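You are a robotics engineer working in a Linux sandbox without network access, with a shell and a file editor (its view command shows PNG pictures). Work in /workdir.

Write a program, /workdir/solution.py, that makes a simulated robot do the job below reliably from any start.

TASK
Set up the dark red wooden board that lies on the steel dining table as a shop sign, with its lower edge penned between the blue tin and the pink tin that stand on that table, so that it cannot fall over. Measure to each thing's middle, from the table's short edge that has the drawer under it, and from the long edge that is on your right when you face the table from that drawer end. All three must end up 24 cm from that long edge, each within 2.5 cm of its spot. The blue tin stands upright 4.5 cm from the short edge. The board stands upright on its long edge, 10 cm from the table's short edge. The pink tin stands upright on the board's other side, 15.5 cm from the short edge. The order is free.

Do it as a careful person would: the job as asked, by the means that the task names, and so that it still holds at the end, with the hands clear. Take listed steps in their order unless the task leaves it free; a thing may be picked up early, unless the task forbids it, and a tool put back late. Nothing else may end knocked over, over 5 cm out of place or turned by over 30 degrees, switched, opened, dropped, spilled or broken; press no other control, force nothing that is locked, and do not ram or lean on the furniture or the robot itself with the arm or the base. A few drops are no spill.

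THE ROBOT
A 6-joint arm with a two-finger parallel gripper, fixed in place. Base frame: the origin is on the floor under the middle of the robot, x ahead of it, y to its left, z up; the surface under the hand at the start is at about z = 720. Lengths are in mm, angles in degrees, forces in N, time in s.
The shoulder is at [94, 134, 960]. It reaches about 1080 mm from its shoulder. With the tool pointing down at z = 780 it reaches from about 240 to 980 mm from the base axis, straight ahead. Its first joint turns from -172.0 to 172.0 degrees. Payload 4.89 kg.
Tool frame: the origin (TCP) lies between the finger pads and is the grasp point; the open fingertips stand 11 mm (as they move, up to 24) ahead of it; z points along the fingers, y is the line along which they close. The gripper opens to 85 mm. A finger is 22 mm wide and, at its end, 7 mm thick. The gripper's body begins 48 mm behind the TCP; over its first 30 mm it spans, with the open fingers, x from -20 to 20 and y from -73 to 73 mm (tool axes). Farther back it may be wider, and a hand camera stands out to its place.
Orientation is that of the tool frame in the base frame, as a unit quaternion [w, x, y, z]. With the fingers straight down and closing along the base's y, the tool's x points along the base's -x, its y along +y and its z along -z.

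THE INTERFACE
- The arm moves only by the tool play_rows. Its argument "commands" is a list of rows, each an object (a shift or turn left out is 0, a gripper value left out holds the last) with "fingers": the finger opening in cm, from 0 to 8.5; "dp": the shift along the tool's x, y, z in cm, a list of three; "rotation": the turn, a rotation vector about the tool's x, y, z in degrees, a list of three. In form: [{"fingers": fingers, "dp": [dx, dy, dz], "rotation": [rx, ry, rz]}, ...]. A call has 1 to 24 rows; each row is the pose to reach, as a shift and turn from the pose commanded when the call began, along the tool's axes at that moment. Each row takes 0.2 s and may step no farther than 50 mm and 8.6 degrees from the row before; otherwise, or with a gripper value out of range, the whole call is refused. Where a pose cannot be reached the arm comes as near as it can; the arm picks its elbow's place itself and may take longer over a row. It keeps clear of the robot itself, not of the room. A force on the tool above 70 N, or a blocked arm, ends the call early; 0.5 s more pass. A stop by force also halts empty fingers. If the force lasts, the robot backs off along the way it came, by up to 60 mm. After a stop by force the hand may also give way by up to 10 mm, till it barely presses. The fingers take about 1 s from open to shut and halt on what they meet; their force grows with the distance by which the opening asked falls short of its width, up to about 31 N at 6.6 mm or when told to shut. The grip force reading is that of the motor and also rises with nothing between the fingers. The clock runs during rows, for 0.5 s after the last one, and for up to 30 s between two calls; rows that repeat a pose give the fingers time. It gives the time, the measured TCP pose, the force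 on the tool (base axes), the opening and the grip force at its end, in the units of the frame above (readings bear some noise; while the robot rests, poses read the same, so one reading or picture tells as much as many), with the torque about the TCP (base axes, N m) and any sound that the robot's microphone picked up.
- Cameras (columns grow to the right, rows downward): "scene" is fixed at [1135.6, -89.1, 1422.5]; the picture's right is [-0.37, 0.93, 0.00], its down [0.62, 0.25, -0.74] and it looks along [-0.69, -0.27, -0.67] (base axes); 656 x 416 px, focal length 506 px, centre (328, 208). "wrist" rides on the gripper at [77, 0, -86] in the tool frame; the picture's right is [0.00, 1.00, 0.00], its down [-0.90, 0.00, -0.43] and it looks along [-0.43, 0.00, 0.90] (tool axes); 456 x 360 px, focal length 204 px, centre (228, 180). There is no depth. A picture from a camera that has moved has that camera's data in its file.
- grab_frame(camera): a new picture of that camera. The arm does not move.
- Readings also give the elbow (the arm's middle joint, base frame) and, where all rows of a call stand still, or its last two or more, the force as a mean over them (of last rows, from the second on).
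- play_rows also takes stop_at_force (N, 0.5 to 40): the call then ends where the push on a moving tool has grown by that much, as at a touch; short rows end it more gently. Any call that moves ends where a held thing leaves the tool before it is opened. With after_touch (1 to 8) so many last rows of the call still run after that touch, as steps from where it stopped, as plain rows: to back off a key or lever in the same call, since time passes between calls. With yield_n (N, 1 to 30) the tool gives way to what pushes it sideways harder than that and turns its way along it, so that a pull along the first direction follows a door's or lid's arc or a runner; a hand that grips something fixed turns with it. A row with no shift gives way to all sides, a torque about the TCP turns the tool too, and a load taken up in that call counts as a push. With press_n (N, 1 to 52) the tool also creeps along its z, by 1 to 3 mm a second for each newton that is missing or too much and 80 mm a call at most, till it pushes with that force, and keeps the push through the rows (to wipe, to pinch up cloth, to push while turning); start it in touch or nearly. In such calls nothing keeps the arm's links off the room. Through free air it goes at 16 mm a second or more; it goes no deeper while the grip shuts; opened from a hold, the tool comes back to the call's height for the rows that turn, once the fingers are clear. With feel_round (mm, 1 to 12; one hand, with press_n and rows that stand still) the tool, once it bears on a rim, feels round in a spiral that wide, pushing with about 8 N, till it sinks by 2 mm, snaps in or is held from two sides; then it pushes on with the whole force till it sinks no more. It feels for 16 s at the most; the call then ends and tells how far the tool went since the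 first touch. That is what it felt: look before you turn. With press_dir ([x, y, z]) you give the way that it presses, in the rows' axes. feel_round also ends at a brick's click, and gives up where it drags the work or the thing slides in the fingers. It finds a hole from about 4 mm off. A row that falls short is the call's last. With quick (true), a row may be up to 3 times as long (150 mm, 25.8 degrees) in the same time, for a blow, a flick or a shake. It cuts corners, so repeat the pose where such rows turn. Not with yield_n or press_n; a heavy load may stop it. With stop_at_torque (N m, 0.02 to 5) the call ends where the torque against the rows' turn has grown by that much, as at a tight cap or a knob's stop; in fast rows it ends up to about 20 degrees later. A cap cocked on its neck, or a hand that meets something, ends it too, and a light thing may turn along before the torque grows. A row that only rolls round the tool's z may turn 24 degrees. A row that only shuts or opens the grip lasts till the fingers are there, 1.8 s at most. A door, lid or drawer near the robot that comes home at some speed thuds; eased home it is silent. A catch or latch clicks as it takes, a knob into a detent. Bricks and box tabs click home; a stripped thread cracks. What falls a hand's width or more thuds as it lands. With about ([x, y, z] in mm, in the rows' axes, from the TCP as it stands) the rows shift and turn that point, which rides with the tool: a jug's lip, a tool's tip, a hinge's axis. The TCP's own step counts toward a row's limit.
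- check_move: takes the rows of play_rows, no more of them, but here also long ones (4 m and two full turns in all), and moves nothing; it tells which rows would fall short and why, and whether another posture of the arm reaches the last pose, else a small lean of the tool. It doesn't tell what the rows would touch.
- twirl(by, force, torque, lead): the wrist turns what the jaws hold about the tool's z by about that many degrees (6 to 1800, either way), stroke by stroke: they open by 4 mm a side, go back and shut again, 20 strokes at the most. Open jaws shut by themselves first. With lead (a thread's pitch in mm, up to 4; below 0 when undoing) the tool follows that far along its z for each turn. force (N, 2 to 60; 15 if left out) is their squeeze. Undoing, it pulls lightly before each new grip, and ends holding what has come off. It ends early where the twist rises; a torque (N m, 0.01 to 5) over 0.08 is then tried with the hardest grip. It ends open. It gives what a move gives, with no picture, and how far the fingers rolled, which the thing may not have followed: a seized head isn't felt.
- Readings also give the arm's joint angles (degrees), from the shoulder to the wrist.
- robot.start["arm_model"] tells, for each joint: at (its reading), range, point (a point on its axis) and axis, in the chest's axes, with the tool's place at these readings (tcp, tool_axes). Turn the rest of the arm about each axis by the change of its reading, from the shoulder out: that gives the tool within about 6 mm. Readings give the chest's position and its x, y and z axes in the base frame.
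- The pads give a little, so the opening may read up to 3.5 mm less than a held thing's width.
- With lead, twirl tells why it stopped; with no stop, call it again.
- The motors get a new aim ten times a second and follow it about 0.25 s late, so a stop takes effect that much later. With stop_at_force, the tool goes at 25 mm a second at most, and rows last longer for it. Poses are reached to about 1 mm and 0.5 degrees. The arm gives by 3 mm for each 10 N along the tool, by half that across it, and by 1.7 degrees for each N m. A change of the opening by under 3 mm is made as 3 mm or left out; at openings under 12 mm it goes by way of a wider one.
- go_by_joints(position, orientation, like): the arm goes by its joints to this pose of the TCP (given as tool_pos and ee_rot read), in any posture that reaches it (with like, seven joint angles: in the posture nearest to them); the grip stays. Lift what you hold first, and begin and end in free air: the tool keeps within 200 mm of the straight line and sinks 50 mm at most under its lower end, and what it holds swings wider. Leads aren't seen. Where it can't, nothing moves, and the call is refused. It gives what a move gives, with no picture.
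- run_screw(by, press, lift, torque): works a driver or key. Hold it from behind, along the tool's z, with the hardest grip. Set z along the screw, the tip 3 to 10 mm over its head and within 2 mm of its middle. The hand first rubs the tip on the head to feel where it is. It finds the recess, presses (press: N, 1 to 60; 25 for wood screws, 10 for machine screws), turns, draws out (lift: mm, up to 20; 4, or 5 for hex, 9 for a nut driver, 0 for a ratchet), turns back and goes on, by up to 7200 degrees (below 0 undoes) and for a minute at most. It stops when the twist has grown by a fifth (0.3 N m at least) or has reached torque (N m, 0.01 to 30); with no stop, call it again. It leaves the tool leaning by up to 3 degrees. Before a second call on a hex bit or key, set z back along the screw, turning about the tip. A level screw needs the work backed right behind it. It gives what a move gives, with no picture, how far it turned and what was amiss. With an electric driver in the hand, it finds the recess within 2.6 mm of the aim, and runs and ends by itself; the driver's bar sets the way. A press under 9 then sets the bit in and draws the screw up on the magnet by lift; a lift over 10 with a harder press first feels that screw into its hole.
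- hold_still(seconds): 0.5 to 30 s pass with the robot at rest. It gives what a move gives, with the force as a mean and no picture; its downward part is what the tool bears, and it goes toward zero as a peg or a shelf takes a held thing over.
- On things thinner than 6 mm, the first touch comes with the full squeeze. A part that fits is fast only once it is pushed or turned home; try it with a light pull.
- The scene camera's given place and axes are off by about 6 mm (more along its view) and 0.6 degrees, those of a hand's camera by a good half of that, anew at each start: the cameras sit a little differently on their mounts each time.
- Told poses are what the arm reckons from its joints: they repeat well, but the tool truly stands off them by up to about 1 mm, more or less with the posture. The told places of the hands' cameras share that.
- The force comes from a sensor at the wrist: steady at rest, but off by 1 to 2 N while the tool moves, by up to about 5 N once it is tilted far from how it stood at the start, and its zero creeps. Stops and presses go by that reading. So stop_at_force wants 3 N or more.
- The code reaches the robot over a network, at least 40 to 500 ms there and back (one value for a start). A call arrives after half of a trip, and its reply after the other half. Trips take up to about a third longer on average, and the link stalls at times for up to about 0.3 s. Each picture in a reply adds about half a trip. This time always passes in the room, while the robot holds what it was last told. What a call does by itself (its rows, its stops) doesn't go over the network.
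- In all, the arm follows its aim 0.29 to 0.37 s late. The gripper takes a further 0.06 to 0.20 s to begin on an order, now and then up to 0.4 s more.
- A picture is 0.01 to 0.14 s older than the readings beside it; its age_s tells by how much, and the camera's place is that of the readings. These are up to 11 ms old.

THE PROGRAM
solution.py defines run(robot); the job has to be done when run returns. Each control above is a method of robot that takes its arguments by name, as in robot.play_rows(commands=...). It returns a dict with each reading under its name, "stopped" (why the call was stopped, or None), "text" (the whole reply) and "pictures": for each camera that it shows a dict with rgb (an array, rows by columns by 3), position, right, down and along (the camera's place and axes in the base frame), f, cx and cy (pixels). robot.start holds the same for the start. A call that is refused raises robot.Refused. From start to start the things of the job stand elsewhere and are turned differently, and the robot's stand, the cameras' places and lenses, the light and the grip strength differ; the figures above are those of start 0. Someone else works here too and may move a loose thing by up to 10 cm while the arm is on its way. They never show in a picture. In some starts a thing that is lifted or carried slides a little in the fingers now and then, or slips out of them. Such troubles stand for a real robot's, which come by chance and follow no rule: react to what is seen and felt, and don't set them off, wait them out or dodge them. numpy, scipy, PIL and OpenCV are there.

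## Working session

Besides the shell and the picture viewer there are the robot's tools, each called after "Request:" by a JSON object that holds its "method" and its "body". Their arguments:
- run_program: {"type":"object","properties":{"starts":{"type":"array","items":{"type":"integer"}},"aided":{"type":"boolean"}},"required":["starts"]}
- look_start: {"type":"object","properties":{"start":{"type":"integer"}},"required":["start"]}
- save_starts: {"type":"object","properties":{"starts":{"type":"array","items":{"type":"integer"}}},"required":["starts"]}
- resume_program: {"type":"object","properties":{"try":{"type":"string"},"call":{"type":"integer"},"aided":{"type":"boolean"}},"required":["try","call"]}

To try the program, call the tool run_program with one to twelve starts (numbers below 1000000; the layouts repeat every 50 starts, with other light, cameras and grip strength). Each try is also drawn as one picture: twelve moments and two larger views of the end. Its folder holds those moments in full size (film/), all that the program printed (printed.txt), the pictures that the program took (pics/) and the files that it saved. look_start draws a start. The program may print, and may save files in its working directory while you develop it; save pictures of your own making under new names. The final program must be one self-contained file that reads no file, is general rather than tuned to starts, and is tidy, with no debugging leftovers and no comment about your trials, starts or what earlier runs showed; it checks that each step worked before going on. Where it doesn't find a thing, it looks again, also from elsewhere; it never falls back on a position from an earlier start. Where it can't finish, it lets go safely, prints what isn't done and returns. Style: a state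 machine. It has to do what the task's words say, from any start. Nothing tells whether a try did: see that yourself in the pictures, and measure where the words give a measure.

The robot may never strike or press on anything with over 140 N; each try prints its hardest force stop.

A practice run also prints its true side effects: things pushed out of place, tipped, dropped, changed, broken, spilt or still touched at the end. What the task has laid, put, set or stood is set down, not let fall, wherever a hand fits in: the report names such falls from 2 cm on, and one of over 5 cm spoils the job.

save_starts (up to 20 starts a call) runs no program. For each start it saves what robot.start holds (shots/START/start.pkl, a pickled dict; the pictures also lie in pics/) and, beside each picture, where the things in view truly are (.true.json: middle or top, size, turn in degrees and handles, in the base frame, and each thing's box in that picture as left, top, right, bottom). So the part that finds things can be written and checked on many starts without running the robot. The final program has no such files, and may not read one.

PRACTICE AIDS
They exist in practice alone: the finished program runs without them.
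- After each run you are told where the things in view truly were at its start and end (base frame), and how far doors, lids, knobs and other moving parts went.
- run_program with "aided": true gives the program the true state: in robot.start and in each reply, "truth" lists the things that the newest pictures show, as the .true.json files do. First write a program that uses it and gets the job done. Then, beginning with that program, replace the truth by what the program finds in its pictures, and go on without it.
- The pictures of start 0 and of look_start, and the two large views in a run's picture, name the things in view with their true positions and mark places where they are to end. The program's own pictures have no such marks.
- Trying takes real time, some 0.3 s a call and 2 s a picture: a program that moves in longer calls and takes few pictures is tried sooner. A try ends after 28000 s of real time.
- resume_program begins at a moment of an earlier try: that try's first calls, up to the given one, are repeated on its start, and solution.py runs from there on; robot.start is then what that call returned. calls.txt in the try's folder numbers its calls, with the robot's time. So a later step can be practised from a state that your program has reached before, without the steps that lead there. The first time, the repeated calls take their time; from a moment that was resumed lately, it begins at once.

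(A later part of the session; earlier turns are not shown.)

```bash
cd /workdir/dev && wc -l p1_vision.py p2_job.py p3_dev.py stage1.py && cat p1_vision.py
```

```text
  411 p1_vision.py
  657 p2_job.py
   50 p3_dev.py
   61 stage1.py
 1179 total
"""Stand the red board on its long edge and pen it between the blue and the pink tin.

The lying board is wider than the jaws open. It is therefore slid partly over the table's
drawer end, taken there by its faces and raised about its far edge; the tins follow.

Lengths are in mm, angles in degrees. A pose is (x, y, yaw) in the base frame. Table
coordinates (u, v) are measured from the drawer end and from the right long edge.
"""
from collections import Counter
from dataclasses import dataclass
from enum import Enum, auto
from itertools import product

import cv2
import numpy as np
from scipy.optimize import least_squares
from scipy.spatial.transform import Rotation, Slerp

TABLE_Z = 720.0
BOARD_LENGTH, BOARD_WIDTH, BOARD_THICKNESS = 160.0, 125.0, 22.0
TIN_RADIUS, TIN_HEIGHT = 37.0, 80.0
GOALS = {"board": (100.0, 240.0), "blue tin": (45.0, 240.0), "pink tin": (155.0, 240.0)}
TINS = ("blue tin", "pink tin")

OPEN = 85.0                                   # the jaws' full opening
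FINGERTIP = 11.0                              # open fingertips ahead of the TCP
FINGER_HALF_WIDTH = 11.0
CAMERA_ON_TOOL = np.array([77.0, 0.0, -86.0])
UP = np.array([0.0, 0.0, 1.0])


# ---------------------------------------------------------------- geometry

def rot(axis, angle):
    return Rotation.from_euler(axis, angle, degrees=True).as_matrix()


def pointing_down(yaw, lean=0.0):
    """Tool axes with the fingers down; the camera looks, and the fingers lean, toward yaw."""
    return rot("z", yaw) @ rot("y", -lean) @ np.diag([-1.0, 1.0, -1.0])


def heading(yaw):
    return np.array([np.cos(np.radians(yaw)), np.sin(np.radians(yaw))])


def wrap(angle, period):
    return (angle + period / 2) % period - period / 2


def above(xy, height):
    """The point at that height over the table top."""
    return np.array([xy[0], xy[1], TABLE_Z + height])


def to_base(pose, points):
    """Points given in the frame of a pose (z from the table top), in the base frame."""
    return np.asarray(points) @ rot("z", pose[2]).T + above(pose, 0.0)


def to_local(pose, xy):
    """The place of base points (x, y) in the frame of a pose."""
    return (np.asarray(xy)[..., :2] - pose[:2]) @ rot("z", pose[2])[:2, :2]


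def grid(*axes):
    return np.stack(np.meshgrid(*axes, indexing="ij"), axis=-1).reshape(-1, len(axes))


def span(middle, reach, step):
    return middle + step * np.arange(-(reach // step), reach // step + 1)


def ramp(values, zero, one):
    return np.clip((values - zero) / (one - zero), 0.0, 1.0)


# ---------------------------------------------------------------- models of the things

class Prism:
    """A convex upright prism, as probe points on its faces and along its edges."""

    def __init__(self, corners, height, bands, top_painted, chamfer):
        """bands lists (z, painted) for the rings of probes round its side."""
        corners = np.column_stack([corners, np.zeros(len(corners))])
        sides = np.roll(corners, -1, axis=0) - corners
        lengths = np.linalg.norm(sides, axis=1)
        normals = np.cross(sides / lengths[:, None], UP)
        faces, edges = [], []
        for i, (corner, side, normal) in enumerate(zip(corners, sides, normals)):
            along = side / lengths[i]
            for t in self.stations(lengths[i], 8.0):
                edges.append((corner + t * side + height * UP, along, normal, UP))
                edges.append((corner + t * side, along, normal, -UP))
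            for t in self.stations(height, 14.0):
                edges.append((corner + t * height * UP, UP, normals[i - 1], normal))
            for t in self.stations(lengths[i], 25.0):
                point = corner + t * side
                faces += [(point + z * UP, normal, painted) for z, painted in bands]
                faces += [(k * point + height * UP, UP, top_painted) for k in (0.45, 0.85)]
        self.height = height
        self.half_size = corners.max(axis=0)[:2]
        self.is_round = len(corners) > 4
        self.face_points, self.face_normals, self.painted = map(np.array, zip(*faces))
        self.edge_points, self.edge_tangents, self.left, self.right = map(np.array, zip(*edges))
        outward = self.left + self.right
        outward /= np.linalg.norm(outward, axis=1)[:, None]
        self.halo = self.edge_points + 9.0 * outward
        self.edge_points -= chamfer * outward

    @staticmethod
    def stations(length, spacing):
        count = max(1, round(length / spacing))
        return (np.arange(count) + 0.5) / count

    def on_outline(self, eye):
        """Which edge points lie on the silhouette seen from eye (..., 3), in the prism's frame."""
        def facing(normals):
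            return eye @ normals.T > (self.edge_points * normals).sum(axis=1)
        return facing(self.left) != facing(self.right)

    def visible_edges(self, eye):
        shown = self.on_outline(eye) | (self.is_round & (self.right[:, 2] > 0.5))
        return self.edge_points[shown], self.edge_tangents[shown]


class TableCorner:
    """The drawer end and the right long edge of the table, seen from their corner."""

    CHAMFER = 1.0
    is_round = False

    def visible_edges(self, eye):
        reach = np.arange(15.0, 600.0, 12.0)[:, None]
        axes = np.eye(3)[:2]
        points = np.vstack([reach * axis + self.CHAMFER * axis[[1, 0, 2]] for axis in axes])
        return points, np.repeat(axes, len(reach), axis=0)


def slab(depth, height):
    corners = np.array([[1, 1], [-1, 1], [-1, -1], [1, -1]]) * [depth / 2, BOARD_LENGTH / 2]
    bands = [(t * height, True) for t in Prism.stations(height, 30.0)]
    return Prism(corners, height, bands, top_painted=True, chamfer=1.3)


LYING_BOARD = slab(BOARD_WIDTH, BOARD_THICKNESS)
UPRIGHT_BOARD = slab(BOARD_THICKNESS, BOARD_WIDTH)
TIN = Prism(TIN_RADIUS * heading(np.arange(0, 360, 15)).T, TIN_HEIGHT,
            [(12.0, True), (22.0, True), (44.0, False), (64.0, True), (70.0, True)],
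            top_painted=False, chamfer=0.3)
SHAPES = {"board": (LYING_BOARD, UPRIGHT_BOARD), "blue tin": (TIN,), "pink tin": (TIN,)}


@dataclass
class Thing:
    name: str
    shape: object
    pose: np.ndarray

    @property
    def xy(self):
        return self.pose[:2]

    def moved(self, xy):
        return Thing(self.name, self.shape, np.append(xy, self.pose[2]))

    def distance(self, xy):
        """How far base points (x, y) are from the thing's footprint."""
        if self.shape.is_round:
            return np.linalg.norm(xy - self.xy, axis=-1) - TIN_RADIUS
        beyond = np.abs(to_local(self.pose, xy)) - self.shape.half_size
        return np.linalg.norm(np.maximum(beyond, 0), axis=-1) + np.minimum(beyond.max(axis=-1), 0)


# ---------------------------------------------------------------- vision

class Picture:
    """A camera picture with its colour maps. mount is the camera's shift and turn on its seat."""

    def __init__(self, shot, mount=None, hidden_boxes=()):
        self.origin = np.array(shot["position"], float)
        self.axes = np.column_stack([shot["right"], shot["down"], shot["along"]])
        self.focal, self.centre = shot["f"], np.array([shot["cx"], shot["cy"]]) - 0.5
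        self.mount = np.zeros(6) if mount is None else mount
        rgb = cv2.GaussianBlur(np.asarray(shot["rgb"], np.float32), (0, 0), 0.8)
        logs = np.log(rgb + 8.0)
        red, blue = logs[..., 0] - logs[..., 1], logs[..., 2] - logs[..., 1]
        grey = (rgb[..., 1] > 50) & (rgb.max(axis=2) < 235) & (np.abs(red) < 0.15)
        if grey.any():
            red, blue = red - np.median(red[grey]), blue - np.median(blue[grey])
        self.tones = np.dstack([np.sqrt(rgb.mean(axis=2)) / 6.0, red, blue])
        self.colours = {
            "board": ramp(red, 0.05, 0.12) * ramp(red, 0.6, 0.45) * ramp(blue, -0.09, -0.04),
            "blue tin": ramp(blue - red, 0.2, 0.5),
            "pink tin": ramp(red, 0.35, 0.55) * ramp(blue, 0.0, 0.1),
        }
        with_lettering = cv2.morphologyEx(self.colours["board"], cv2.MORPH_CLOSE, np.ones((9, 9)))
        self.board_face = cv2.erode(with_lettering, np.ones((5, 5)))
        self.clear = np.zeros(red.shape, np.float32)
        self.clear[3:-3, 3:-3] = 1.0
        for box in hidden_boxes:
            cv2.fillConvexPoly(self.clear, cv2.convexHull(self.project(box).astype(np.int32)), 0.0)

    @property
    def eye(self):
        return self.origin + self.axes @ self.mount[:3]

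    def project(self, points):
        axes = self.axes @ Rotation.from_rotvec(self.mount[3:], degrees=True).as_matrix()
        seen = (points - self.eye) @ axes
        return self.centre + self.focal * seen[..., :2] / np.maximum(seen[..., 2:], 1.0)

    def tolerance(self, thing):
        """By how many pixels the thing's modelled outline may miss the real one."""
        return 1.2 + 1.5 * self.focal / np.linalg.norm(above(thing.xy, 40.0) - self.eye)

    @staticmethod
    def read(image, pixels):
        """The image at pixels (rows, columns, 2); zero outside it."""
        pixels = np.clip(pixels, -9, 9999).astype(np.float32)
        blocks = [cv2.remap(image, pixels[i:i + 30000], None, cv2.INTER_LINEAR)
                  for i in range(0, len(pixels), 30000)]
        return np.concatenate(blocks) if blocks else np.zeros(pixels.shape[:2] + image.shape[2:])


def colour_near(name, shape, places, pictures):
    """Which places show enough of the thing's colour to be worth a closer test."""
    probes = shape.face_points[shape.painted][::3]
    points = np.column_stack([places, np.full(len(places), TABLE_Z)])[:, None] + probes
    shares = sum(p.read(p.colours[name], p.project(points)).mean(axis=1) for p in pictures)
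    return shares > 0.3 * shares.max()


def colour_scores(name, shape, places, yaw, pictures):
    """For each place, how well the thing's colour fills the shape there and stops at its outline."""
    turn = rot("z", yaw)
    origins = np.column_stack([places, np.full(len(places), TABLE_Z)])
    sums, weights = np.zeros((3, len(places))), np.zeros((3, len(places)))
    coverage = np.zeros(len(places))
    for picture in pictures:
        def probe(points):
            pixels = picture.project(origins[:, None] + points @ turn.T)
            return picture.read(picture.colours[name], pixels), picture.read(picture.clear, pixels)

        eye = (picture.eye - origins) @ turn
        facing = eye @ shape.face_normals.T - (shape.face_points * shape.face_normals).sum(axis=1)
        facing = np.maximum(facing, 0) / np.linalg.norm(eye, axis=1)[:, None]
        colour, clear = probe(shape.face_points)
        halo_colour, halo_clear = probe(shape.halo)
        groups = ((colour, facing * clear * shape.painted), (colour, facing * clear * ~shape.painted),
                  (halo_colour, halo_clear * shape.on_outline(eye)))
        for i, (values, weight) in enumerate(groups):
            sums[i] += (values * weight).sum(axis=1)
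            weights[i] += weight.sum(axis=1)
        coverage = np.maximum(coverage, (facing * clear).sum(axis=1) / (facing.sum(axis=1) + 1e-6))
    painted, plain, halo = sums / (weights + [[0.5], [1e-6], [1e-6]])
    return (painted - plain - halo) * ramp(coverage, 0.25, 0.55)


def search(name, shape, pictures, middle, reach):
    """The best pose of the shape within reach of middle, by colour, and its score."""
    pose, score = np.array([middle[0], middle[1], 0.0]), 0.0
    if shape.is_round:
        stages = [(reach, 4.0, 0, 1), (6.0, 1.0, 0, 1)]
    else:
        stages = [(reach, 12.0, 90, 15), (48.0, 6.0, 10, 5), (8.0, 2.0, 4, 2)]
    for shift, step, turn, turn_step in stages:
        places = grid(span(pose[0], shift, step), span(pose[1], shift, step))
        places = places[colour_near(name, shape, places, pictures)]
        if not len(places):
            return None, 0.0
        yaws = span(pose[2], turn, turn_step)
        scores = np.array([colour_scores(name, shape, places, yaw, pictures) for yaw in yaws])
        i, j = np.unravel_index(scores.argmax(), scores.shape)
        pose, score = np.array([*places[j], wrap(yaws[i], 180)]), scores[i, j]
    return Thing(name, shape, pose), score


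def match_edges(thing, picture, reach):
    """Pair the thing's visible edge points with the picture's edges within reach pixels.

    Gives the points, the matched pixels, the normals there, and which matches are distinct.
    """
    eye = np.append(to_local(thing.pose, picture.eye), picture.eye[2] - TABLE_Z)
    points, tangents = thing.shape.visible_edges(eye)
    pixels = picture.project(to_base(thing.pose, points))
    along = picture.project(to_base(thing.pose, points + tangents)) - pixels
    normals = along[:, ::-1] * [1, -1] / (np.linalg.norm(along, axis=1)[:, None] + 1e-9)
    offsets = span(0.0, reach + 1.0, 0.25)
    lines = pixels[:, None] + offsets[:, None] * normals[:, None]
    shown = picture.read(picture.clear, lines).min(axis=1) > 0.99
    profile = picture.read(picture.tones, lines)
    contrast = np.linalg.norm(profile[:, 8:] - profile[:, :-8], axis=2)
    if thing.name == "board":       # lines painted on its face are not its outline
        contrast *= 1.0 - picture.read(picture.board_face, lines[:, 4:-4])
    offsets = offsets[4:-4]
    best = (contrast * np.exp(-0.5 * (offsets / reach) ** 2)).argmax(axis=1)
    distinct = contrast[np.arange(len(best)), best] > 0.07
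    found = pixels + offsets[best, None] * normals
    return points[shown], found[shown], normals[shown], distinct[shown]


def fit(things, pictures, mount=None):
    """Refine the things' poses on the pictures' edges; with mount, that camera's seating too."""
    def assign(values):
        for thing, pose in zip(things, values[6:].reshape(-1, 3)):
            thing.pose = pose * [1, 1, not thing.shape.is_round]
        if mount is not None:
            mount[:] = values[:6]

    def residuals(values, start, matches):
        assign(values)
        parts = [values[:6] * [1, 1, 1, 8, 8, 8], 0.02 * (values[6:] - start[6:])]
        for thing, picture, (points, found, normals, distinct) in matches:
            miss = ((picture.project(to_base(thing.pose, points)) - found) * normals).sum(axis=1)
            parts.append(miss * distinct)
        return np.concatenate(parts)

    for reach in (3.5, 2.5, 1.5, 1.0):
        start = np.concatenate([np.zeros(6) if mount is None else mount] + [t.pose for t in things])
        matches = [(t, p, match_edges(t, p, reach * p.tolerance(t))) for t, p in product(things, pictures)]
        assign(least_squares(residuals, start, args=(start, matches), loss="soft_l1",
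                             f_scale=0.7, max_nfev=15).x)


def edge_support(thing, pictures):
    """The share of the thing's visible edges that the pictures show where its pose puts them."""
    hits = []
    for picture in pictures:
        tolerance = picture.tolerance(thing)
        points, found, _, distinct = match_edges(thing, picture, 2 * tolerance)
        miss = np.linalg.norm(picture.project(to_base(thing.pose, points)) - found, axis=1)
        hits += list(distinct & (miss < tolerance))
    return np.mean(hits) if len(hits) >= 15 else 0.0


def snap_to_rim(tin, pictures):
    """The tin moved to the place nearby that its colour and its edges support best.

    Print on the label can lead the colour alone astray when the tin is seen from high up.
    """
    places = grid(span(tin.xy[0], 21.0, 3.0), span(tin.xy[1], 21.0, 3.0))
    supports = [edge_support(tin.moved(xy), pictures) for xy in places]
    return tin.moved(places[(colour_scores(tin.name, TIN, places, 0.0, pictures) + supports).argmax()])


def detect(name, pictures, middle, reach, shapes=None):
    """The thing as the pictures show it within reach of middle, or None."""
    candidates = []
    for shape in shapes or SHAPES[name]:
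        thing, score = search(name, shape, pictures, middle, reach)
        if score > (0.15 if shape is TIN else 0.35):
            if shape is TIN:
                thing = snap_to_rim(thing, pictures)
            fit([thing], pictures)
            support = edge_support(thing, pictures)
            if support > max(0.45, 0.85 - score):
                candidates.append((score + support, thing))
    return max(candidates, key=lambda c: c[0])[1] if candidates else None


def first_edge(pictures, frame, yaws, stations):
    """The first long straight edge at table height that is met going back from a frame.

    The edge lies across the frame's -x axis, turned by one of yaws, and is probed at the
    given stations along y. Gives its distance and turn, or None. Lines of the floor do not
    keep their place at table height from one viewpoint to the next, so they score low.
    """
    distances = np.arange(0.0, 700.0, 1.5)
    points = grid(-distances, stations, [0.0]).reshape(len(distances), len(stations), 3)
    scores = []
    for yaw in yaws:
        total, seen = 0.0, 0.0
        for picture in pictures:
            pixels = picture.project(to_base(frame + [0, 0, yaw], points))
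            clear = cv2.erode(picture.read(picture.clear, pixels), np.ones((9, 1))) > 0.99
            tones = cv2.blur(picture.read(picture.tones, pixels), (3, 1))
            step = np.linalg.norm(np.roll(tones, 2, axis=0) - np.roll(tones, -2, axis=0), axis=2)
            step[:2] = step[-2:] = 0
            total = total + (ramp(step, 0.05, 0.15) * clear).sum(axis=1)
            seen = seen + clear.sum(axis=1)
        scores.append(total / np.maximum(seen, 1.5 * len(stations)))
    scores = np.array(scores)
    best = scores.max(axis=0)
    strong = np.flatnonzero(best > max(0.4, 0.7 * best.max()))
    if not len(strong):
        return None
    j = strong[0] + best[strong[0]:strong[0] + 12].argmax()
    return distances[j], yaws[scores[:, j].argmax()]


def detect_table(pictures, inside):
    """The table's near right corner, sought outward from a point on its top, or None."""
    end = first_edge(pictures, np.array([*inside, 0.0]), span(0.0, 15.0, 1.0), span(-40.0, 240.0, 8.0))
    if end is None:
        return None
    foot = inside - end[0] * heading(end[1])
    side = first_edge(pictures, np.array([*foot, end[1] + 90]), [0.0], -span(250.0, 230.0, 8.0))
    if side is None:
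        return None
    return Thing("table", TableCorner(), np.array([*(foot - side[0] * heading(end[1] + 90)), end[1]]))


def gripper_boxes(position, axes, opening):
    """Corners of boxes that enclose the gripper as the hand camera sees it."""
    half = opening / 2
    boxes = [grid([-24, 24], [-42, 42], [-80, -44])]
    for side in (-1, 1):
        boxes.append(grid([-15, 15], side * np.array([half - 4, half + 16]), [-32, 26 - opening / 8]))
        boxes.append(grid([-24, 24], side * np.array([half - 14, 76]), [-80, -22]))
    return [position + box @ axes.T for box in boxes]
```

```bash
cd /workdir/dev && cat p2_job.py
```

```text
# ---------------------------------------------------------------- the hand

class Setback(Exception):
    """A step did not work out; the things have to be looked at again."""


class Hand:
    """The arm and its gripper. A waypoint is (TCP position, tool axes)."""

    CRUISE = 175.0      # TCP height at which the fingers clear the upright board
    HOVER = 115.0       # and at which they clear a tin

    def __init__(self, robot):
        self.robot = robot
        self.mount = np.zeros(6)
        self.tare = 0.0     # the vertical force on the empty hand
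        self.note(robot.start)

    def note(self, reply):
        w, x, y, z = reply["ee_rot"]
        self.position = np.array(reply["tool_pos"], float)
        self.axes = Rotation.from_quat([x, y, z, w]).as_matrix()
        self.force = np.array(reply["force"], float)
        self.opening, self.grip_force = reply["opening"], reply["finger_force"]
        self.joints, self.stopped = reply["joint angles"], reply["stopped"]

    @property
    def height(self):
        return self.position[2] - TABLE_Z

    @property
    def yaw(self):
        """The hand's heading, unwrapped the way the last joint is wound."""
        winding = self.joints[0] - self.joints[-1]
        return winding + wrap(np.degrees(np.arctan2(-self.axes[0, 1], self.axes[1, 1])) - winding, 360)

    @property
    def load(self):
        return self.tare - self.force[2]

    def holds(self, width):
        return abs(self.opening - width) < 4.0 and self.grip_force > 8.0

    def rows(self, waypoints):
        return [{"dp": ((position - self.position) @ self.axes / 10).tolist(),
                 "rotation": Rotation.from_matrix(self.axes.T @ axes).as_rotvec(degrees=True).tolist()}
                for position, axes in waypoints]

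    def can_reach(self, waypoints):
        return "would fall short" not in self.robot.check_move(commands=self.rows(waypoints))["text"]

    def resample(self, waypoints, speed):
        """Waypoints one row apart along the path from here, slower at both ends."""
        positions = np.array([self.position] + [position for position, _ in waypoints])
        turns = Rotation.from_matrix([self.axes] + [axes for _, axes in waypoints])
        shifts = np.linalg.norm(np.diff(positions, axis=0), axis=1) / (0.2 * speed)
        angles = np.degrees((turns[:-1].inv() * turns[1:]).magnitude()) / 7.5
        knots = np.append(0.0, np.cumsum(np.maximum(shifts, angles) + 1e-6))
        paces = np.array([0.4] + [1.0] * int(knots[-1]) + [0.5, 0.15])
        times = np.minimum(np.cumsum(paces) / paces.sum(), 1.0) * knots[-1]
        places = np.column_stack([np.interp(times, knots, values) for values in positions.T])
        return list(zip(places, Slerp(knots, turns)(times).as_matrix()))

    def follow(self, waypoints, speed=200.0, fingers=None, **options):
        """Go through the waypoints. False if the robot stopped the move."""
        path = self.resample(waypoints, speed)
        for part in np.array_split(np.arange(len(path)), -(-len(path) // 24)):
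            rows = self.rows([path[i] for i in part])
            if fingers is not None:
                rows[0]["fingers"] = fingers / 10
            self.note(self.robot.play_rows(commands=rows, **options))
            if self.stopped:
                return False
            position, axes = path[part[-1]]
            if (np.linalg.norm(position - self.position) > 8.0
                    or Rotation.from_matrix(self.axes.T @ axes).magnitude() > np.radians(3.0)):
                raise Setback("the arm fell short of its aim")
        return True

    def move(self, waypoints, speed=200.0, **options):
        """Go through the waypoints; nothing may stop the move."""
        if not self.follow(waypoints, speed, **options):
            raise Setback(self.stopped)

    def route_to(self, position, yaw, lean=0.0):
        """Waypoints up to cruising height, across with the hand turning to yaw, and down."""
        start, end = self.position.copy(), position.copy()
        start[2], end[2] = (max(p[2], TABLE_Z + self.CRUISE) for p in (start, end))
        across = [(start + t * (end - start), pointing_down(self.yaw + t * (yaw - self.yaw), t * lean))
                  for t in (0.25, 0.5, 0.75, 1.0)]
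        return [(start, self.axes), *across, (position, pointing_down(yaw, lean))]

    def travel(self, position, yaw, lean=0.0):
        self.move(self.route_to(position, yaw, lean), fingers=OPEN)

    def lower(self, height, force):
        """Go straight down to a height. True if something bore the hand or its load before."""
        return not self.follow([(above(self.position, height), self.axes)], 25.0, stop_at_force=force)

    def rise(self, height, speed=100.0):
        self.move([(above(self.position, max(height, self.height)), self.axes)], speed)

    def set_fingers(self, opening):
        self.note(self.robot.play_rows(commands=[{"fingers": opening / 10}] * 3))

    def picture(self):
        shot = self.robot.grab_frame(camera="wrist")["pictures"]["wrist"]
        return Picture(shot, self.mount, gripper_boxes(self.position, self.axes, self.opening))

    def picture_from(self, xy, height, yaw):
        """A picture with the hand camera at that place, looking toward yaw."""
        self.travel(above(xy, height) - pointing_down(yaw) @ CAMERA_ON_TOOL, yaw)
        return self.picture()

    def scene_picture(self):
        return Picture(self.robot.grab_frame(camera="scene")["pictures"]["scene"])


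def plan_route(start, goal, room):
    """A short way over the table with one bend that keeps room(places) ample.

    Gives the bend, the goal and the places passed.
    """
    middle = (start + goal) / 2
    bends = np.vstack([middle, grid(span(middle[0], 360.0, 15.0), span(middle[1], 360.0, 15.0))])
    t = np.linspace(0.0, 1.0, 30)[:, None, None]
    legs = np.array([start + t * (bends - start), bends + t * (goal - bends)])
    lengths = np.linalg.norm(legs[:, -1] - legs[:, 0], axis=-1)
    crowding = (np.maximum(30.0 - room(legs), 0.0) / 10.0) ** 2
    best = (lengths * (1.0 + crowding.mean(axis=1))).sum(axis=0).argmin()
    return [bends[best], goal], legs[:, :, best].reshape(-1, 2)


# ---------------------------------------------------------------- the job

class State(Enum):
    SURVEY = auto()
    PLAN = auto()
    DRAG_BOARD = auto()
    PUSH_BOARD = auto()
    RAISE_BOARD = auto()
    SHIFT_BOARD = auto()
    PARK_TIN = auto()
    PLACE_TIN = auto()
    INSPECT = auto()
    RECOVER = auto()
    DONE = auto()
    GIVE_UP = auto()


class SignJob:
    """The state machine. Each state is a method of the same name that returns the next state."""

    MAX_VISITS = 25         # per working state
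    MAX_SETBACKS = 4        # in a row
    WORK_AREA = np.array([600.0, -300.0])   # middle of the arm's reach on the table's side
    PUSH_START_U = 200.0    # the lying board's middle where the push to the edge begins
    OVERHANG_U = 20.0       # its middle when it overhangs, still safely on the table
    PUSH_SLANT = 20.0       # the most by which one push squares the board
    TIN_GRIP_HEIGHT = 54.0
    CARRY_LIFT = 30.0
    LEAST_TIN_WEIGHT = 2.0  # N
    TOLERANCE = 10.0

    def __init__(self, robot):
        self.robot = robot
        self.hand = Hand(robot)
        self.table = None
        self.things = {}
        self.lane = None        # v at which the board crosses the edge
        self.subject = None     # the tin to be moved next
        self.keep_clear = []    # board poses that a parked tin must stay away from
        self.sightings = []     # places at which the scene camera has reported a moved thing

    def run(self):
        state, visits, setbacks_in_a_row = State.SURVEY, Counter(), 0
        while state not in (State.DONE, State.GIVE_UP):
            visits[state] += state is not State.PLAN
            try:
                state, setbacks_in_a_row = getattr(self, state.name.lower())(), 0
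            except (Setback, self.robot.Refused) as setback:
                print(f"{state.name}: {setback}")
                state, setbacks_in_a_row = State.RECOVER, setbacks_in_a_row + 1
            if visits[state] >= self.MAX_VISITS or setbacks_in_a_row > self.MAX_SETBACKS:
                state = State.GIVE_UP
        if state is State.GIVE_UP:
            self.give_up()

    # ---- places on the table

    def spot(self, u, v):
        return to_base(self.table.pose, [u, v, 0.0])[:2]

    def uv(self, xy):
        return to_local(self.table.pose, xy)

    def slant(self, board):
        return wrap(board.pose[2] - self.table.pose[2], 180)

    def in_place(self, name):
        thing = self.things.get(name)
        if thing is None or np.linalg.norm(self.uv(thing.xy) - GOALS[name]) > self.TOLERANCE:
            return False
        return name in TINS or (thing.shape is UPRIGHT_BOARD and abs(self.slant(thing)) < 4.0)

    def tin_in_the_way(self, sweep):
        """Whether a tin stands where the board is to pass; it is then noted for parking."""
        for name in TINS:
            gaps = [board.distance(self.things[name].xy) - TIN_RADIUS for board in sweep]
            if min(gaps) < min(8.0, gaps[0] - 1.5):
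                self.subject, self.keep_clear = name, sweep
                return True
        return False

    # ---- looking

    def spotted(self, name, picture, reach=130.0, shapes=None):
        """Update a thing from a picture that shows it near where, and as, it was last known."""
        known = self.things[name]
        thing = detect(name, [picture], known.xy, reach, shapes or [known.shape])
        if thing is not None:
            self.things[name] = thing
        return thing

    def close_look(self, name, yaw):
        xy = self.things[name].xy - (170.0 if name in TINS else 120.0) * heading(yaw)
        return self.spotted(name, self.hand.picture_from(within_reach(xy), 310.0, yaw), 160.0, SHAPES[name])

    def find(self, name):
        """Look at a thing from several sides and, failing that, all over the table."""
        if name in self.things:
            beside_board = name in TINS and self.table and self.uv(self.things[name].xy)[0] < 230.0
            for yaw in (-90.0, -60.0, -120.0) if beside_board else (-45.0, 0.0, -135.0):
                if self.close_look(name, yaw):
                    return self.things[name]
            del self.things[name]
        for offset in ([0, 0], [-200, -200], [0, 250], [-250, 100], [50, -250]):
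            wide = self.hand.picture_from(self.WORK_AREA + offset - [100, 0], 420.0, 0.0)
            for picture in (wide, self.hand.scene_picture()):
                thing = detect(name, [picture], self.WORK_AREA, 520.0)
                if thing is not None:
                    self.things[name] = thing
                    if any(self.close_look(name, yaw) for yaw in (-45.0, -90.0)):
                        return self.things[name]
                    del self.things[name]
        raise Setback(f"the {name} is not to be seen standing or lying on the table")

    def hover(self, name, yaw, lean=0.0, offset=0.0):
        """Bring the hand over a thing and see that it is still there.

        The TCP ends at an offset from the thing's middle; gives the thing as seen from there.
        """
        hand = self.hand
        hand.travel(above(self.things[name].xy + offset, Hand.HOVER), yaw, lean)
        for _ in range(3):
            before = self.things[name]
            thing = self.spotted(name, hand.picture())
            shift = np.inf if thing is None else np.linalg.norm(thing.xy - before.xy)
            if shift > 20.0 or abs(wrap(thing.pose[2] - before.pose[2], 180)) > 8.0:
                raise Setback(f"the {name} is not seen where it was")
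            hand.move([(above(thing.xy + offset, Hand.HOVER), pointing_down(yaw, lean))], 60.0)
            if shift < 6.0:
                return thing
        raise Setback(f"the hand does not settle over the {name}")

    def watch_others(self, name):
        """See from the scene camera that no other thing has been moved meanwhile.

        The arm can hide or mimic a thing in that picture, so a sighting is acted on only once.
        """
        scene = self.hand.scene_picture()
        for other in set(GOALS) - {name}:
            known = self.things[other].xy
            thing = detect(other, [scene], known, 130.0)
            if thing and all(np.linalg.norm(thing.xy - xy) > 30.0 for xy in (known, *self.sightings)):
                self.sightings.append(thing.xy)
                raise Setback(f"the {other} seems to have been moved")

    # ---- states

    def survey(self):
        """Find the things and the table's edges, and calibrate the hand camera on them."""
        rough = detect("board", [Picture(self.robot.start["pictures"]["scene"])], self.WORK_AREA, 520.0)
        x, y = (self.things.get("board") or rough or self.find("board")).xy
        views = [((x - 110, y), 400.0, 0.0), ((x - 200, y + 130), 380.0, -90.0),
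                 ((320.0, y - 150), 380.0, 0.0), ((x - 230, y - 250), 380.0, 45.0)]
        pictures = [self.hand.picture_from(within_reach(np.array(xy)), *rest) for xy, *rest in views]
        seen = [thing for thing in (detect(name, pictures, (x, y), 480.0) for name in GOALS) if thing]
        self.things = {thing.name: thing for thing in seen}
        if "board" not in self.things:
            self.find("board")
            raise Setback("the board was not where the survey looked")
        fit(seen, pictures, self.hand.mount)
        table = detect_table(pictures, self.things["board"].xy)
        if table is None:
            raise Setback("the table's edges were not seen")
        pictures.append(self.hand.picture_from(to_base(table.pose, [20, 160, 0]), 230.0, -50.0))
        fit(seen + [table], pictures, self.hand.mount)
        if edge_support(table, pictures[-1:]) < 0.5:
            raise Setback("a closer look does not confirm the table's corner")
        self.table = table
        self.lane = self.choose_lane()
        return State.PLAN

    def plan(self):
        for name in GOALS:
            if name not in self.things:
                self.find(name)
        board = self.things["board"]
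        if board.shape is LYING_BOARD:
            (u, v), slant = self.uv(board.xy), abs(self.slant(board))
            if abs(v - self.lane) < 25.0:
                if slant < 5.0 and u < self.OVERHANG_U + 7.0:
                    return State.RAISE_BOARD
                if u > self.push_start(board) - 25.0 or (slant < 5.0 and u < self.PUSH_START_U):
                    return State.PUSH_BOARD
            return State.DRAG_BOARD
        if not self.in_place("board"):
            return State.SHIFT_BOARD
        for name in TINS:
            if not self.in_place(name):
                self.subject = name
                return State.PLACE_TIN
        return State.INSPECT

    def push_start(self, board):
        """The u from which the board is pushed; a slanting one needs a longer run."""
        return self.PUSH_START_U + 4.0 * min(abs(self.slant(board)), 30.0)
< truncated lines 331-357 >
...and.picture()):
            raise Setback("the board did not come along")
        return State.PLAN

    def push_board(self):
        """Push the board by its far side with both fingers, which squares it, till it overhangs."""
        hand, board = self.hand, self.things["board"]
        slant = self.slant(board)
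        squared = np.clip(slant, -self.PUSH_SLANT, self.PUSH_SLANT)
        yaw = self.table.pose[2] + slant - squared
        back, axes = heading(yaw), pointing_down(yaw)
        flush = BOARD_WIDTH / 2 + FINGER_HALF_WIDTH
        only_turning = abs(slant) > self.PUSH_SLANT
        run = 130.0 if only_turning else self.uv(board.xy)[0] - self.OVERHANG_U
        sweep = [Thing("board", LYING_BOARD, np.array([*(board.xy - d * back), yaw]))
                 for d in np.append(0.0, np.linspace(-55.0, run, 12))]
        if self.tin_in_the_way(sweep):
            return State.PARK_TIN
        board = self.hover("board", yaw, offset=(flush + 14.0 + 1.4 * abs(squared)) * back)
        height = FINGERTIP + 6.0
        if hand.lower(height, 8.0):
            raise Setback("the fingers met something behind the board")
        if only_turning:
            stops = [board.xy - run * back]
        else:
            u, v = self.uv(board.xy)
            stops = [self.spot(at, v) for at in (75.0, self.OVERHANG_U) if at < u]
        for xy in stops:
            hand.move([(above(xy + flush * back, height), axes)], 50.0)
            self.things["board"] = board.moved(xy)
            thing = self.spotted("board", hand.picture(), 60.0)
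            if thing is None or np.linalg.norm(thing.xy - xy) > 20.0 or abs(wrap(thing.pose[2] - yaw, 180)) > 6.0:
                break
        hand.move([(hand.position + np.append(8.0 * back, 0.0), axes)], 50.0)
        hand.rise(130.0)
        if not self.spotted("board", hand.picture_from(self.things["board"].xy - 30.0 * back, 260.0, yaw)):
            raise Setback("the board was not seen after the push")
        return State.PLAN

    def hinge_arc(self, board, skew, tilts, standoff):
        """Waypoints of a hand on the overhanging side while the board tilts up about its far edge.

        That edge stays just over the table and glides to where the board is to stand. The hand
        comes in at a skew, which keeps the arm away from the robot's stand.
        """
        axes = rot("z", skew) @ rot("y", -90) @ pointing_down(-90)
        depth = BOARD_WIDTH / 2 - self.uv(board.xy)[0] - 31.0
        grip = np.array([depth - BOARD_WIDTH, -10.0, BOARD_THICKNESS / 2]) - standoff * axes[:, 2]
        u, v = GOALS["board"]
        start = np.append(to_base(board.pose, [BOARD_WIDTH / 2, 0, 0])[:2], board.pose[2])
        end = np.append(self.spot(u - BOARD_THICKNESS / 2, v), self.table.pose[2])
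        waypoints = []
        for tilt in tilts:
            hinge, turn = start + (end - start) * tilt / 90, rot("y", tilt)
            waypoints.append((to_base(hinge, turn @ grip + min(4.0, tilt / 3) * UP),
                              rot("z", hinge[2]) @ turn @ axes))
        return waypoints

    def reachable_skew(self, board):
        tilts = np.linspace(90.0, 0.0, 7)
        for skew in (20.0, 28.0, 36.0):
            swing = self.hinge_arc(board, skew, tilts, 58.0) + self.hinge_arc(board, skew, tilts[::-1], 0.0)
            if self.hand.can_reach(swing):
                return skew
        return None

    def choose_lane(self):
        """The v nearest to the goal at which the hand can take the overhanging board."""
        for v in np.arange(GOALS["board"][1], 100.0, -40.0):
            pose = np.append(self.spot(self.OVERHANG_U, v), self.table.pose[2])
            if self.reachable_skew(Thing("board", LYING_BOARD, pose)):
                return v
        raise Setback("the hand cannot get level with the table's edge")

    def raise_board(self):
        """Take the overhanging board by its faces, tilt it up and stand it on its spot."""
        hand, board = self.hand, self.things["board"]
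        goal = Thing("board", LYING_BOARD, np.append(self.spot(*GOALS["board"]), self.table.pose[2]))
        if self.tin_in_the_way([board, goal]):
            return State.PARK_TIN
        skew = self.reachable_skew(board)
        if skew is None:
            raise Setback("the overhanging board is out of reach")

        def arc(first, last, standoff):
            return self.hinge_arc(board, skew, np.linspace(first, last, 16), standoff)

        hand.travel(arc(90, 90, 58.0)[0][0], self.table.pose[2] - 90, -skew)
        try:
            hand.move(arc(90, 0, 58.0), 120.0, fingers=50.0)
            hand.follow(arc(0, 0, 0.0)[:1], 25.0, stop_at_force=10.0)
            hand.set_fingers(0.0)
            if not hand.holds(BOARD_THICKNESS):
                raise Setback("the jaws did not close on the board")
            hand.move(arc(0, 90, 0.0), 45.0)
            if not hand.holds(BOARD_THICKNESS):
                raise Setback("the board has left the jaws")
        except Setback:
            tilt = np.degrees(np.arcsin(np.clip(-hand.axes[2, 2] / np.cos(np.radians(skew)), 0, 1)))
            if hand.holds(BOARD_THICKNESS):
                hand.follow(arc(tilt, 0, 0.0), 45.0)
                tilt = 0.0
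            hand.set_fingers(50.0)
            hand.follow(arc(tilt, 90, 58.0), 60.0)
            raise
        self.things["board"] = Thing("board", UPRIGHT_BOARD, goal.pose)
        self.set_down(60.0)
        self.find("board")
        return State.PLAN

    def shift_board(self):
        """Take the upright board by its top edge and set it on its spot."""
        hand, board = self.hand, self.things["board"]
        goal, yaw = self.spot(*GOALS["board"]), self.table.pose[2]
        sweep = [Thing("board", UPRIGHT_BOARD, board.pose + t * np.append(goal - board.xy, -self.slant(board)))
                 for t in np.linspace(0.0, 1.0, 12)]
        if self.tin_in_the_way(sweep):
            return State.PARK_TIN
        hand.travel(above(board.xy, BOARD_WIDTH + 40.0), yaw + self.slant(board) - 90)
        hand.set_fingers(55.0)
        if hand.lower(BOARD_WIDTH - 12.0, 8.0):
            raise Setback("the fingers met something beside the board")
        self.grasp("board", BOARD_THICKNESS, 8.0)
        hand.move([(above(goal, hand.height), pointing_down(yaw - 90))], 50.0)
        self.things["board"] = sweep[-1]
        self.set_down(55.0)
        self.find("board")
        return State.PLAN

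    def grasp(self, name, width, lift):
        """Close the jaws on a thing and lift it clear of the table."""
        self.hand.tare = self.hand.force[2]
        self.hand.set_fingers(0.0)
        if not self.hand.holds(width):
            raise Setback(f"the jaws did not close on the {name}")
        self.hand.rise(self.hand.height + lift, 50.0)
        if not self.hand.holds(width):
            raise Setback(f"the {name} did not come up with the hand")

    def set_down(self, opening):
        """Lower the load till the table bears it, let go and draw the hand up."""
        hand = self.hand
        if not hand.lower(max(hand.height - self.CARRY_LIFT - 12.0, 30.0), 6.0):
            raise Setback("the load did not meet the table")
        hand.set_fingers(opening)
        hand.rise(hand.height + 70.0)

    def finger_room(self, tin, yaw):
        """The gap between the open gripper round a tin and the other things."""
        outline = grid([-20.0, 20.0], np.linspace(-73.0, 73.0, 9), [0.0])
        outline = np.vstack([outline, [[-70.0, 0.0, 0.0], [-110.0, 0.0, 0.0]]])
        places = to_base([*tin.xy, yaw], outline)[:, :2]
        others = [t for t in self.things.values() if t is not tin and t.shape is not LYING_BOARD]
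        return min(other.distance(places).min() for other in others)

    def choose_tin_grip(self, tin, wanted_yaw):
        """The yaw and lean nearest to the wanted ones with room for the fingers and within reach."""
        outward = 15.0 * tin.xy / np.linalg.norm(tin.xy)
        yaws = sorted(self.table.pose[2] + np.arange(-210.0, 61.0, 30.0), key=lambda y: abs(y - wanted_yaw))
        for lean, yaw in product((0.0, 15.0, 30.0), yaws):
            if self.finger_room(tin, yaw) > 10.0:
                position = above(tin.xy + outward, self.TIN_GRIP_HEIGHT)
                if self.hand.can_reach(self.hand.route_to(position, yaw, lean)):
                    return yaw, lean
        raise Setback(f"there is no way to take the {tin.name}")

    def pick_tin(self, name, wanted_yaw):
        """Lift a tin; gives the hand's lean on it."""
        hand = self.hand
        yaw, lean = self.choose_tin_grip(self.things[name], wanted_yaw)
        self.hover(name, yaw, lean)
        if hand.lower(self.TIN_GRIP_HEIGHT + lean / 10, 8.0):
            raise Setback(f"the fingers met something at the {name}")
        self.check_seat(name, 0.0)
        self.grasp(name, 2 * TIN_RADIUS, self.CARRY_LIFT)
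        self.check_hold(name)
        return lean

    def check_seat(self, name, lift):
        """See that a tin, that far over the table, is centred between the fingers."""
        hand, picture = self.hand, self.hand.picture()
        picture.origin[2] -= lift
        tin, score = search(name, TIN, [picture], hand.position, 40.0)
        if score < 0.35 or abs((tin.xy - hand.position[:2]) @ heading(hand.yaw)) > 7.0:
            raise Setback(f"the {name} does not sit well between the fingers")

    def check_hold(self, name):
        """Feel that a tin still hangs in the jaws."""
        if not self.hand.holds(2 * TIN_RADIUS) or self.hand.load < self.LEAST_TIN_WEIGHT:
            raise Setback(f"the {name} has slipped")

    def carry_room(self, name):
        """A function that gives the free space round a carried tin and the hand."""
        reach = {LYING_BOARD: TIN_RADIUS, UPRIGHT_BOARD: 75.0, TIN: 55.0}
        others = [thing for thing in self.things.values() if thing.name != name]

        def room(places):
            gaps = [other.distance(places) - reach[other.shape] for other in others]
            return np.minimum(np.min(gaps, axis=0), self.uv(places).min(axis=-1) - 25.0)
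        return room

    def carry(self, name, route, yaw, lean, speed):
        """Carry a tin along a route in short legs, turning the hand to yaw on the way."""
        hand = self.hand
        places, height, first_yaw = np.array([hand.position[:2], *route]), hand.height, hand.yaw
        lengths = np.append(0.0, np.cumsum(np.linalg.norm(np.diff(places, axis=0), axis=1) + 1e-6))
        shares = lengths / lengths[-1]
        legs = int(max(lengths[-1] / 130.0, abs(yaw - first_yaw) / 60.0)) + 1
        for first, last in zip(np.arange(legs) / legs, np.arange(1, legs + 1) / legs):
            marks = [*shares[(first < shares) & (shares < last)], last]
            self.watch_others(name)
            try:
                hand.move([(above([np.interp(mark, shares, values) for values in places.T], height),
                            pointing_down(first_yaw + mark * (yaw - first_yaw), lean))
                           for mark in marks], speed)
            finally:
                self.things[name] = self.things[name].moved(hand.position[:2])
            self.check_hold(name)

    def park_tin(self):
        """Set a tin aside, out of the board's way."""
        name, room = self.subject, self.carry_room(self.subject)
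        lane = [Thing("board", LYING_BOARD, np.append(self.spot(u, self.lane), self.table.pose[2]))
                for u in (self.OVERHANG_U, 140.0, self.PUSH_START_U + 60.0)]
        places = to_base(self.table.pose, grid(span(290.0, 220.0, 20.0), span(310.0, 250.0, 20.0), [0.0]))[:, :2]
        gaps = np.min([board.distance(places) - TIN_RADIUS for board in self.keep_clear + lane], axis=0)
        gaps = np.minimum(np.minimum(gaps, room(places)), 30.0)
        place = places[(np.linalg.norm(places - self.things[name].xy, axis=1) - 20.0 * gaps).argmin()]
        place = within_reach(place, 840.0)
        lean = self.pick_tin(name, -60.0)
        route, _ = plan_route(self.hand.position[:2], place, room)
        self.carry(name, route, self.hand.yaw, lean, 100.0)
        self.set_down(OPEN)
        self.find(name)
        return State.PLAN

    def place_tin(self):
        """Carry a tin round the board and stand it against its side, the fingers along the board."""
        name, hand, board = self.subject, self.hand, self.things["board"]
        offset = GOALS[name][0] - GOALS["board"][0]
        side = np.sign(offset)
        yaw = board.pose[2] - 90.0 - 90.0 * side
        along = to_local(board.pose, self.spot(*GOALS[name]))[1]
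        goal, beside = (to_base(board.pose, [offset + side * gap, along, 0.0])[:2] for gap in (0.0, 8.0))
        lean = self.pick_tin(name, yaw)
        across, lengthwise = to_local(board.pose, hand.position)
        in_slot = side * across > 0 and abs(lengthwise) < 175.0 and abs(hand.yaw - yaw) < 8.0
        if not in_slot:
            entry = [offset + 60.0, along] if side > 0 else [offset - 8.0, np.copysign(175.0, lengthwise)]
            route, _ = plan_route(hand.position[:2], to_base(board.pose, [*entry, 0.0])[:2], self.carry_room(name))
            self.carry(name, route, yaw, lean, 100.0)
        self.check_seat(name, self.CARRY_LIFT)
        self.carry(name, [beside], yaw, lean, 60.0)
        self.carry(name, [goal], yaw, lean, 25.0)
        self.set_down(OPEN)
        self.find(name)
        self.find("board")
        return State.PLAN

    def inspect(self):
        """Look at all three afresh; the hand ends high above them."""
        for name in (*TINS, "board"):
            self.find(name)
        if not all(self.in_place(name) for name in GOALS):
            return State.PLAN
        print("The board stands between the two tins.")
        return State.DONE

    def let_go(self):
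        """Set down whatever is still in the jaws and draw the hand up, open."""
        hand = self.hand
        if hand.grip_force > 8.0 and hand.opening > 10.0:
            hand.lower(30.0, 6.0)
        hand.set_fingers(min(max(hand.opening, BOARD_THICKNESS) + 30.0, OPEN))
        hand.rise(Hand.CRUISE)
        hand.set_fingers(OPEN)

    def recover(self):
        self.let_go()
        if self.table is None or self.lane is None:
            return State.SURVEY
        for name in GOALS:
            self.find(name)
        return State.PLAN

    def give_up(self):
        try:
            self.let_go()
        except (Setback, self.robot.Refused) as setback:
            print(f"The hand could not withdraw: {setback}")
        undone = [name for name in GOALS if self.table is None or not self.in_place(name)]
        print("Not in place:", ", ".join(undone) or "nothing, but the last look did not confirm it")


def within_reach(xy, radius=740.0):
    """The place itself, or the nearest one no farther than radius from the robot."""
    return xy * min(1.0, radius / np.linalg.norm(xy))


def run(robot):
    SignJob(robot).run()
```

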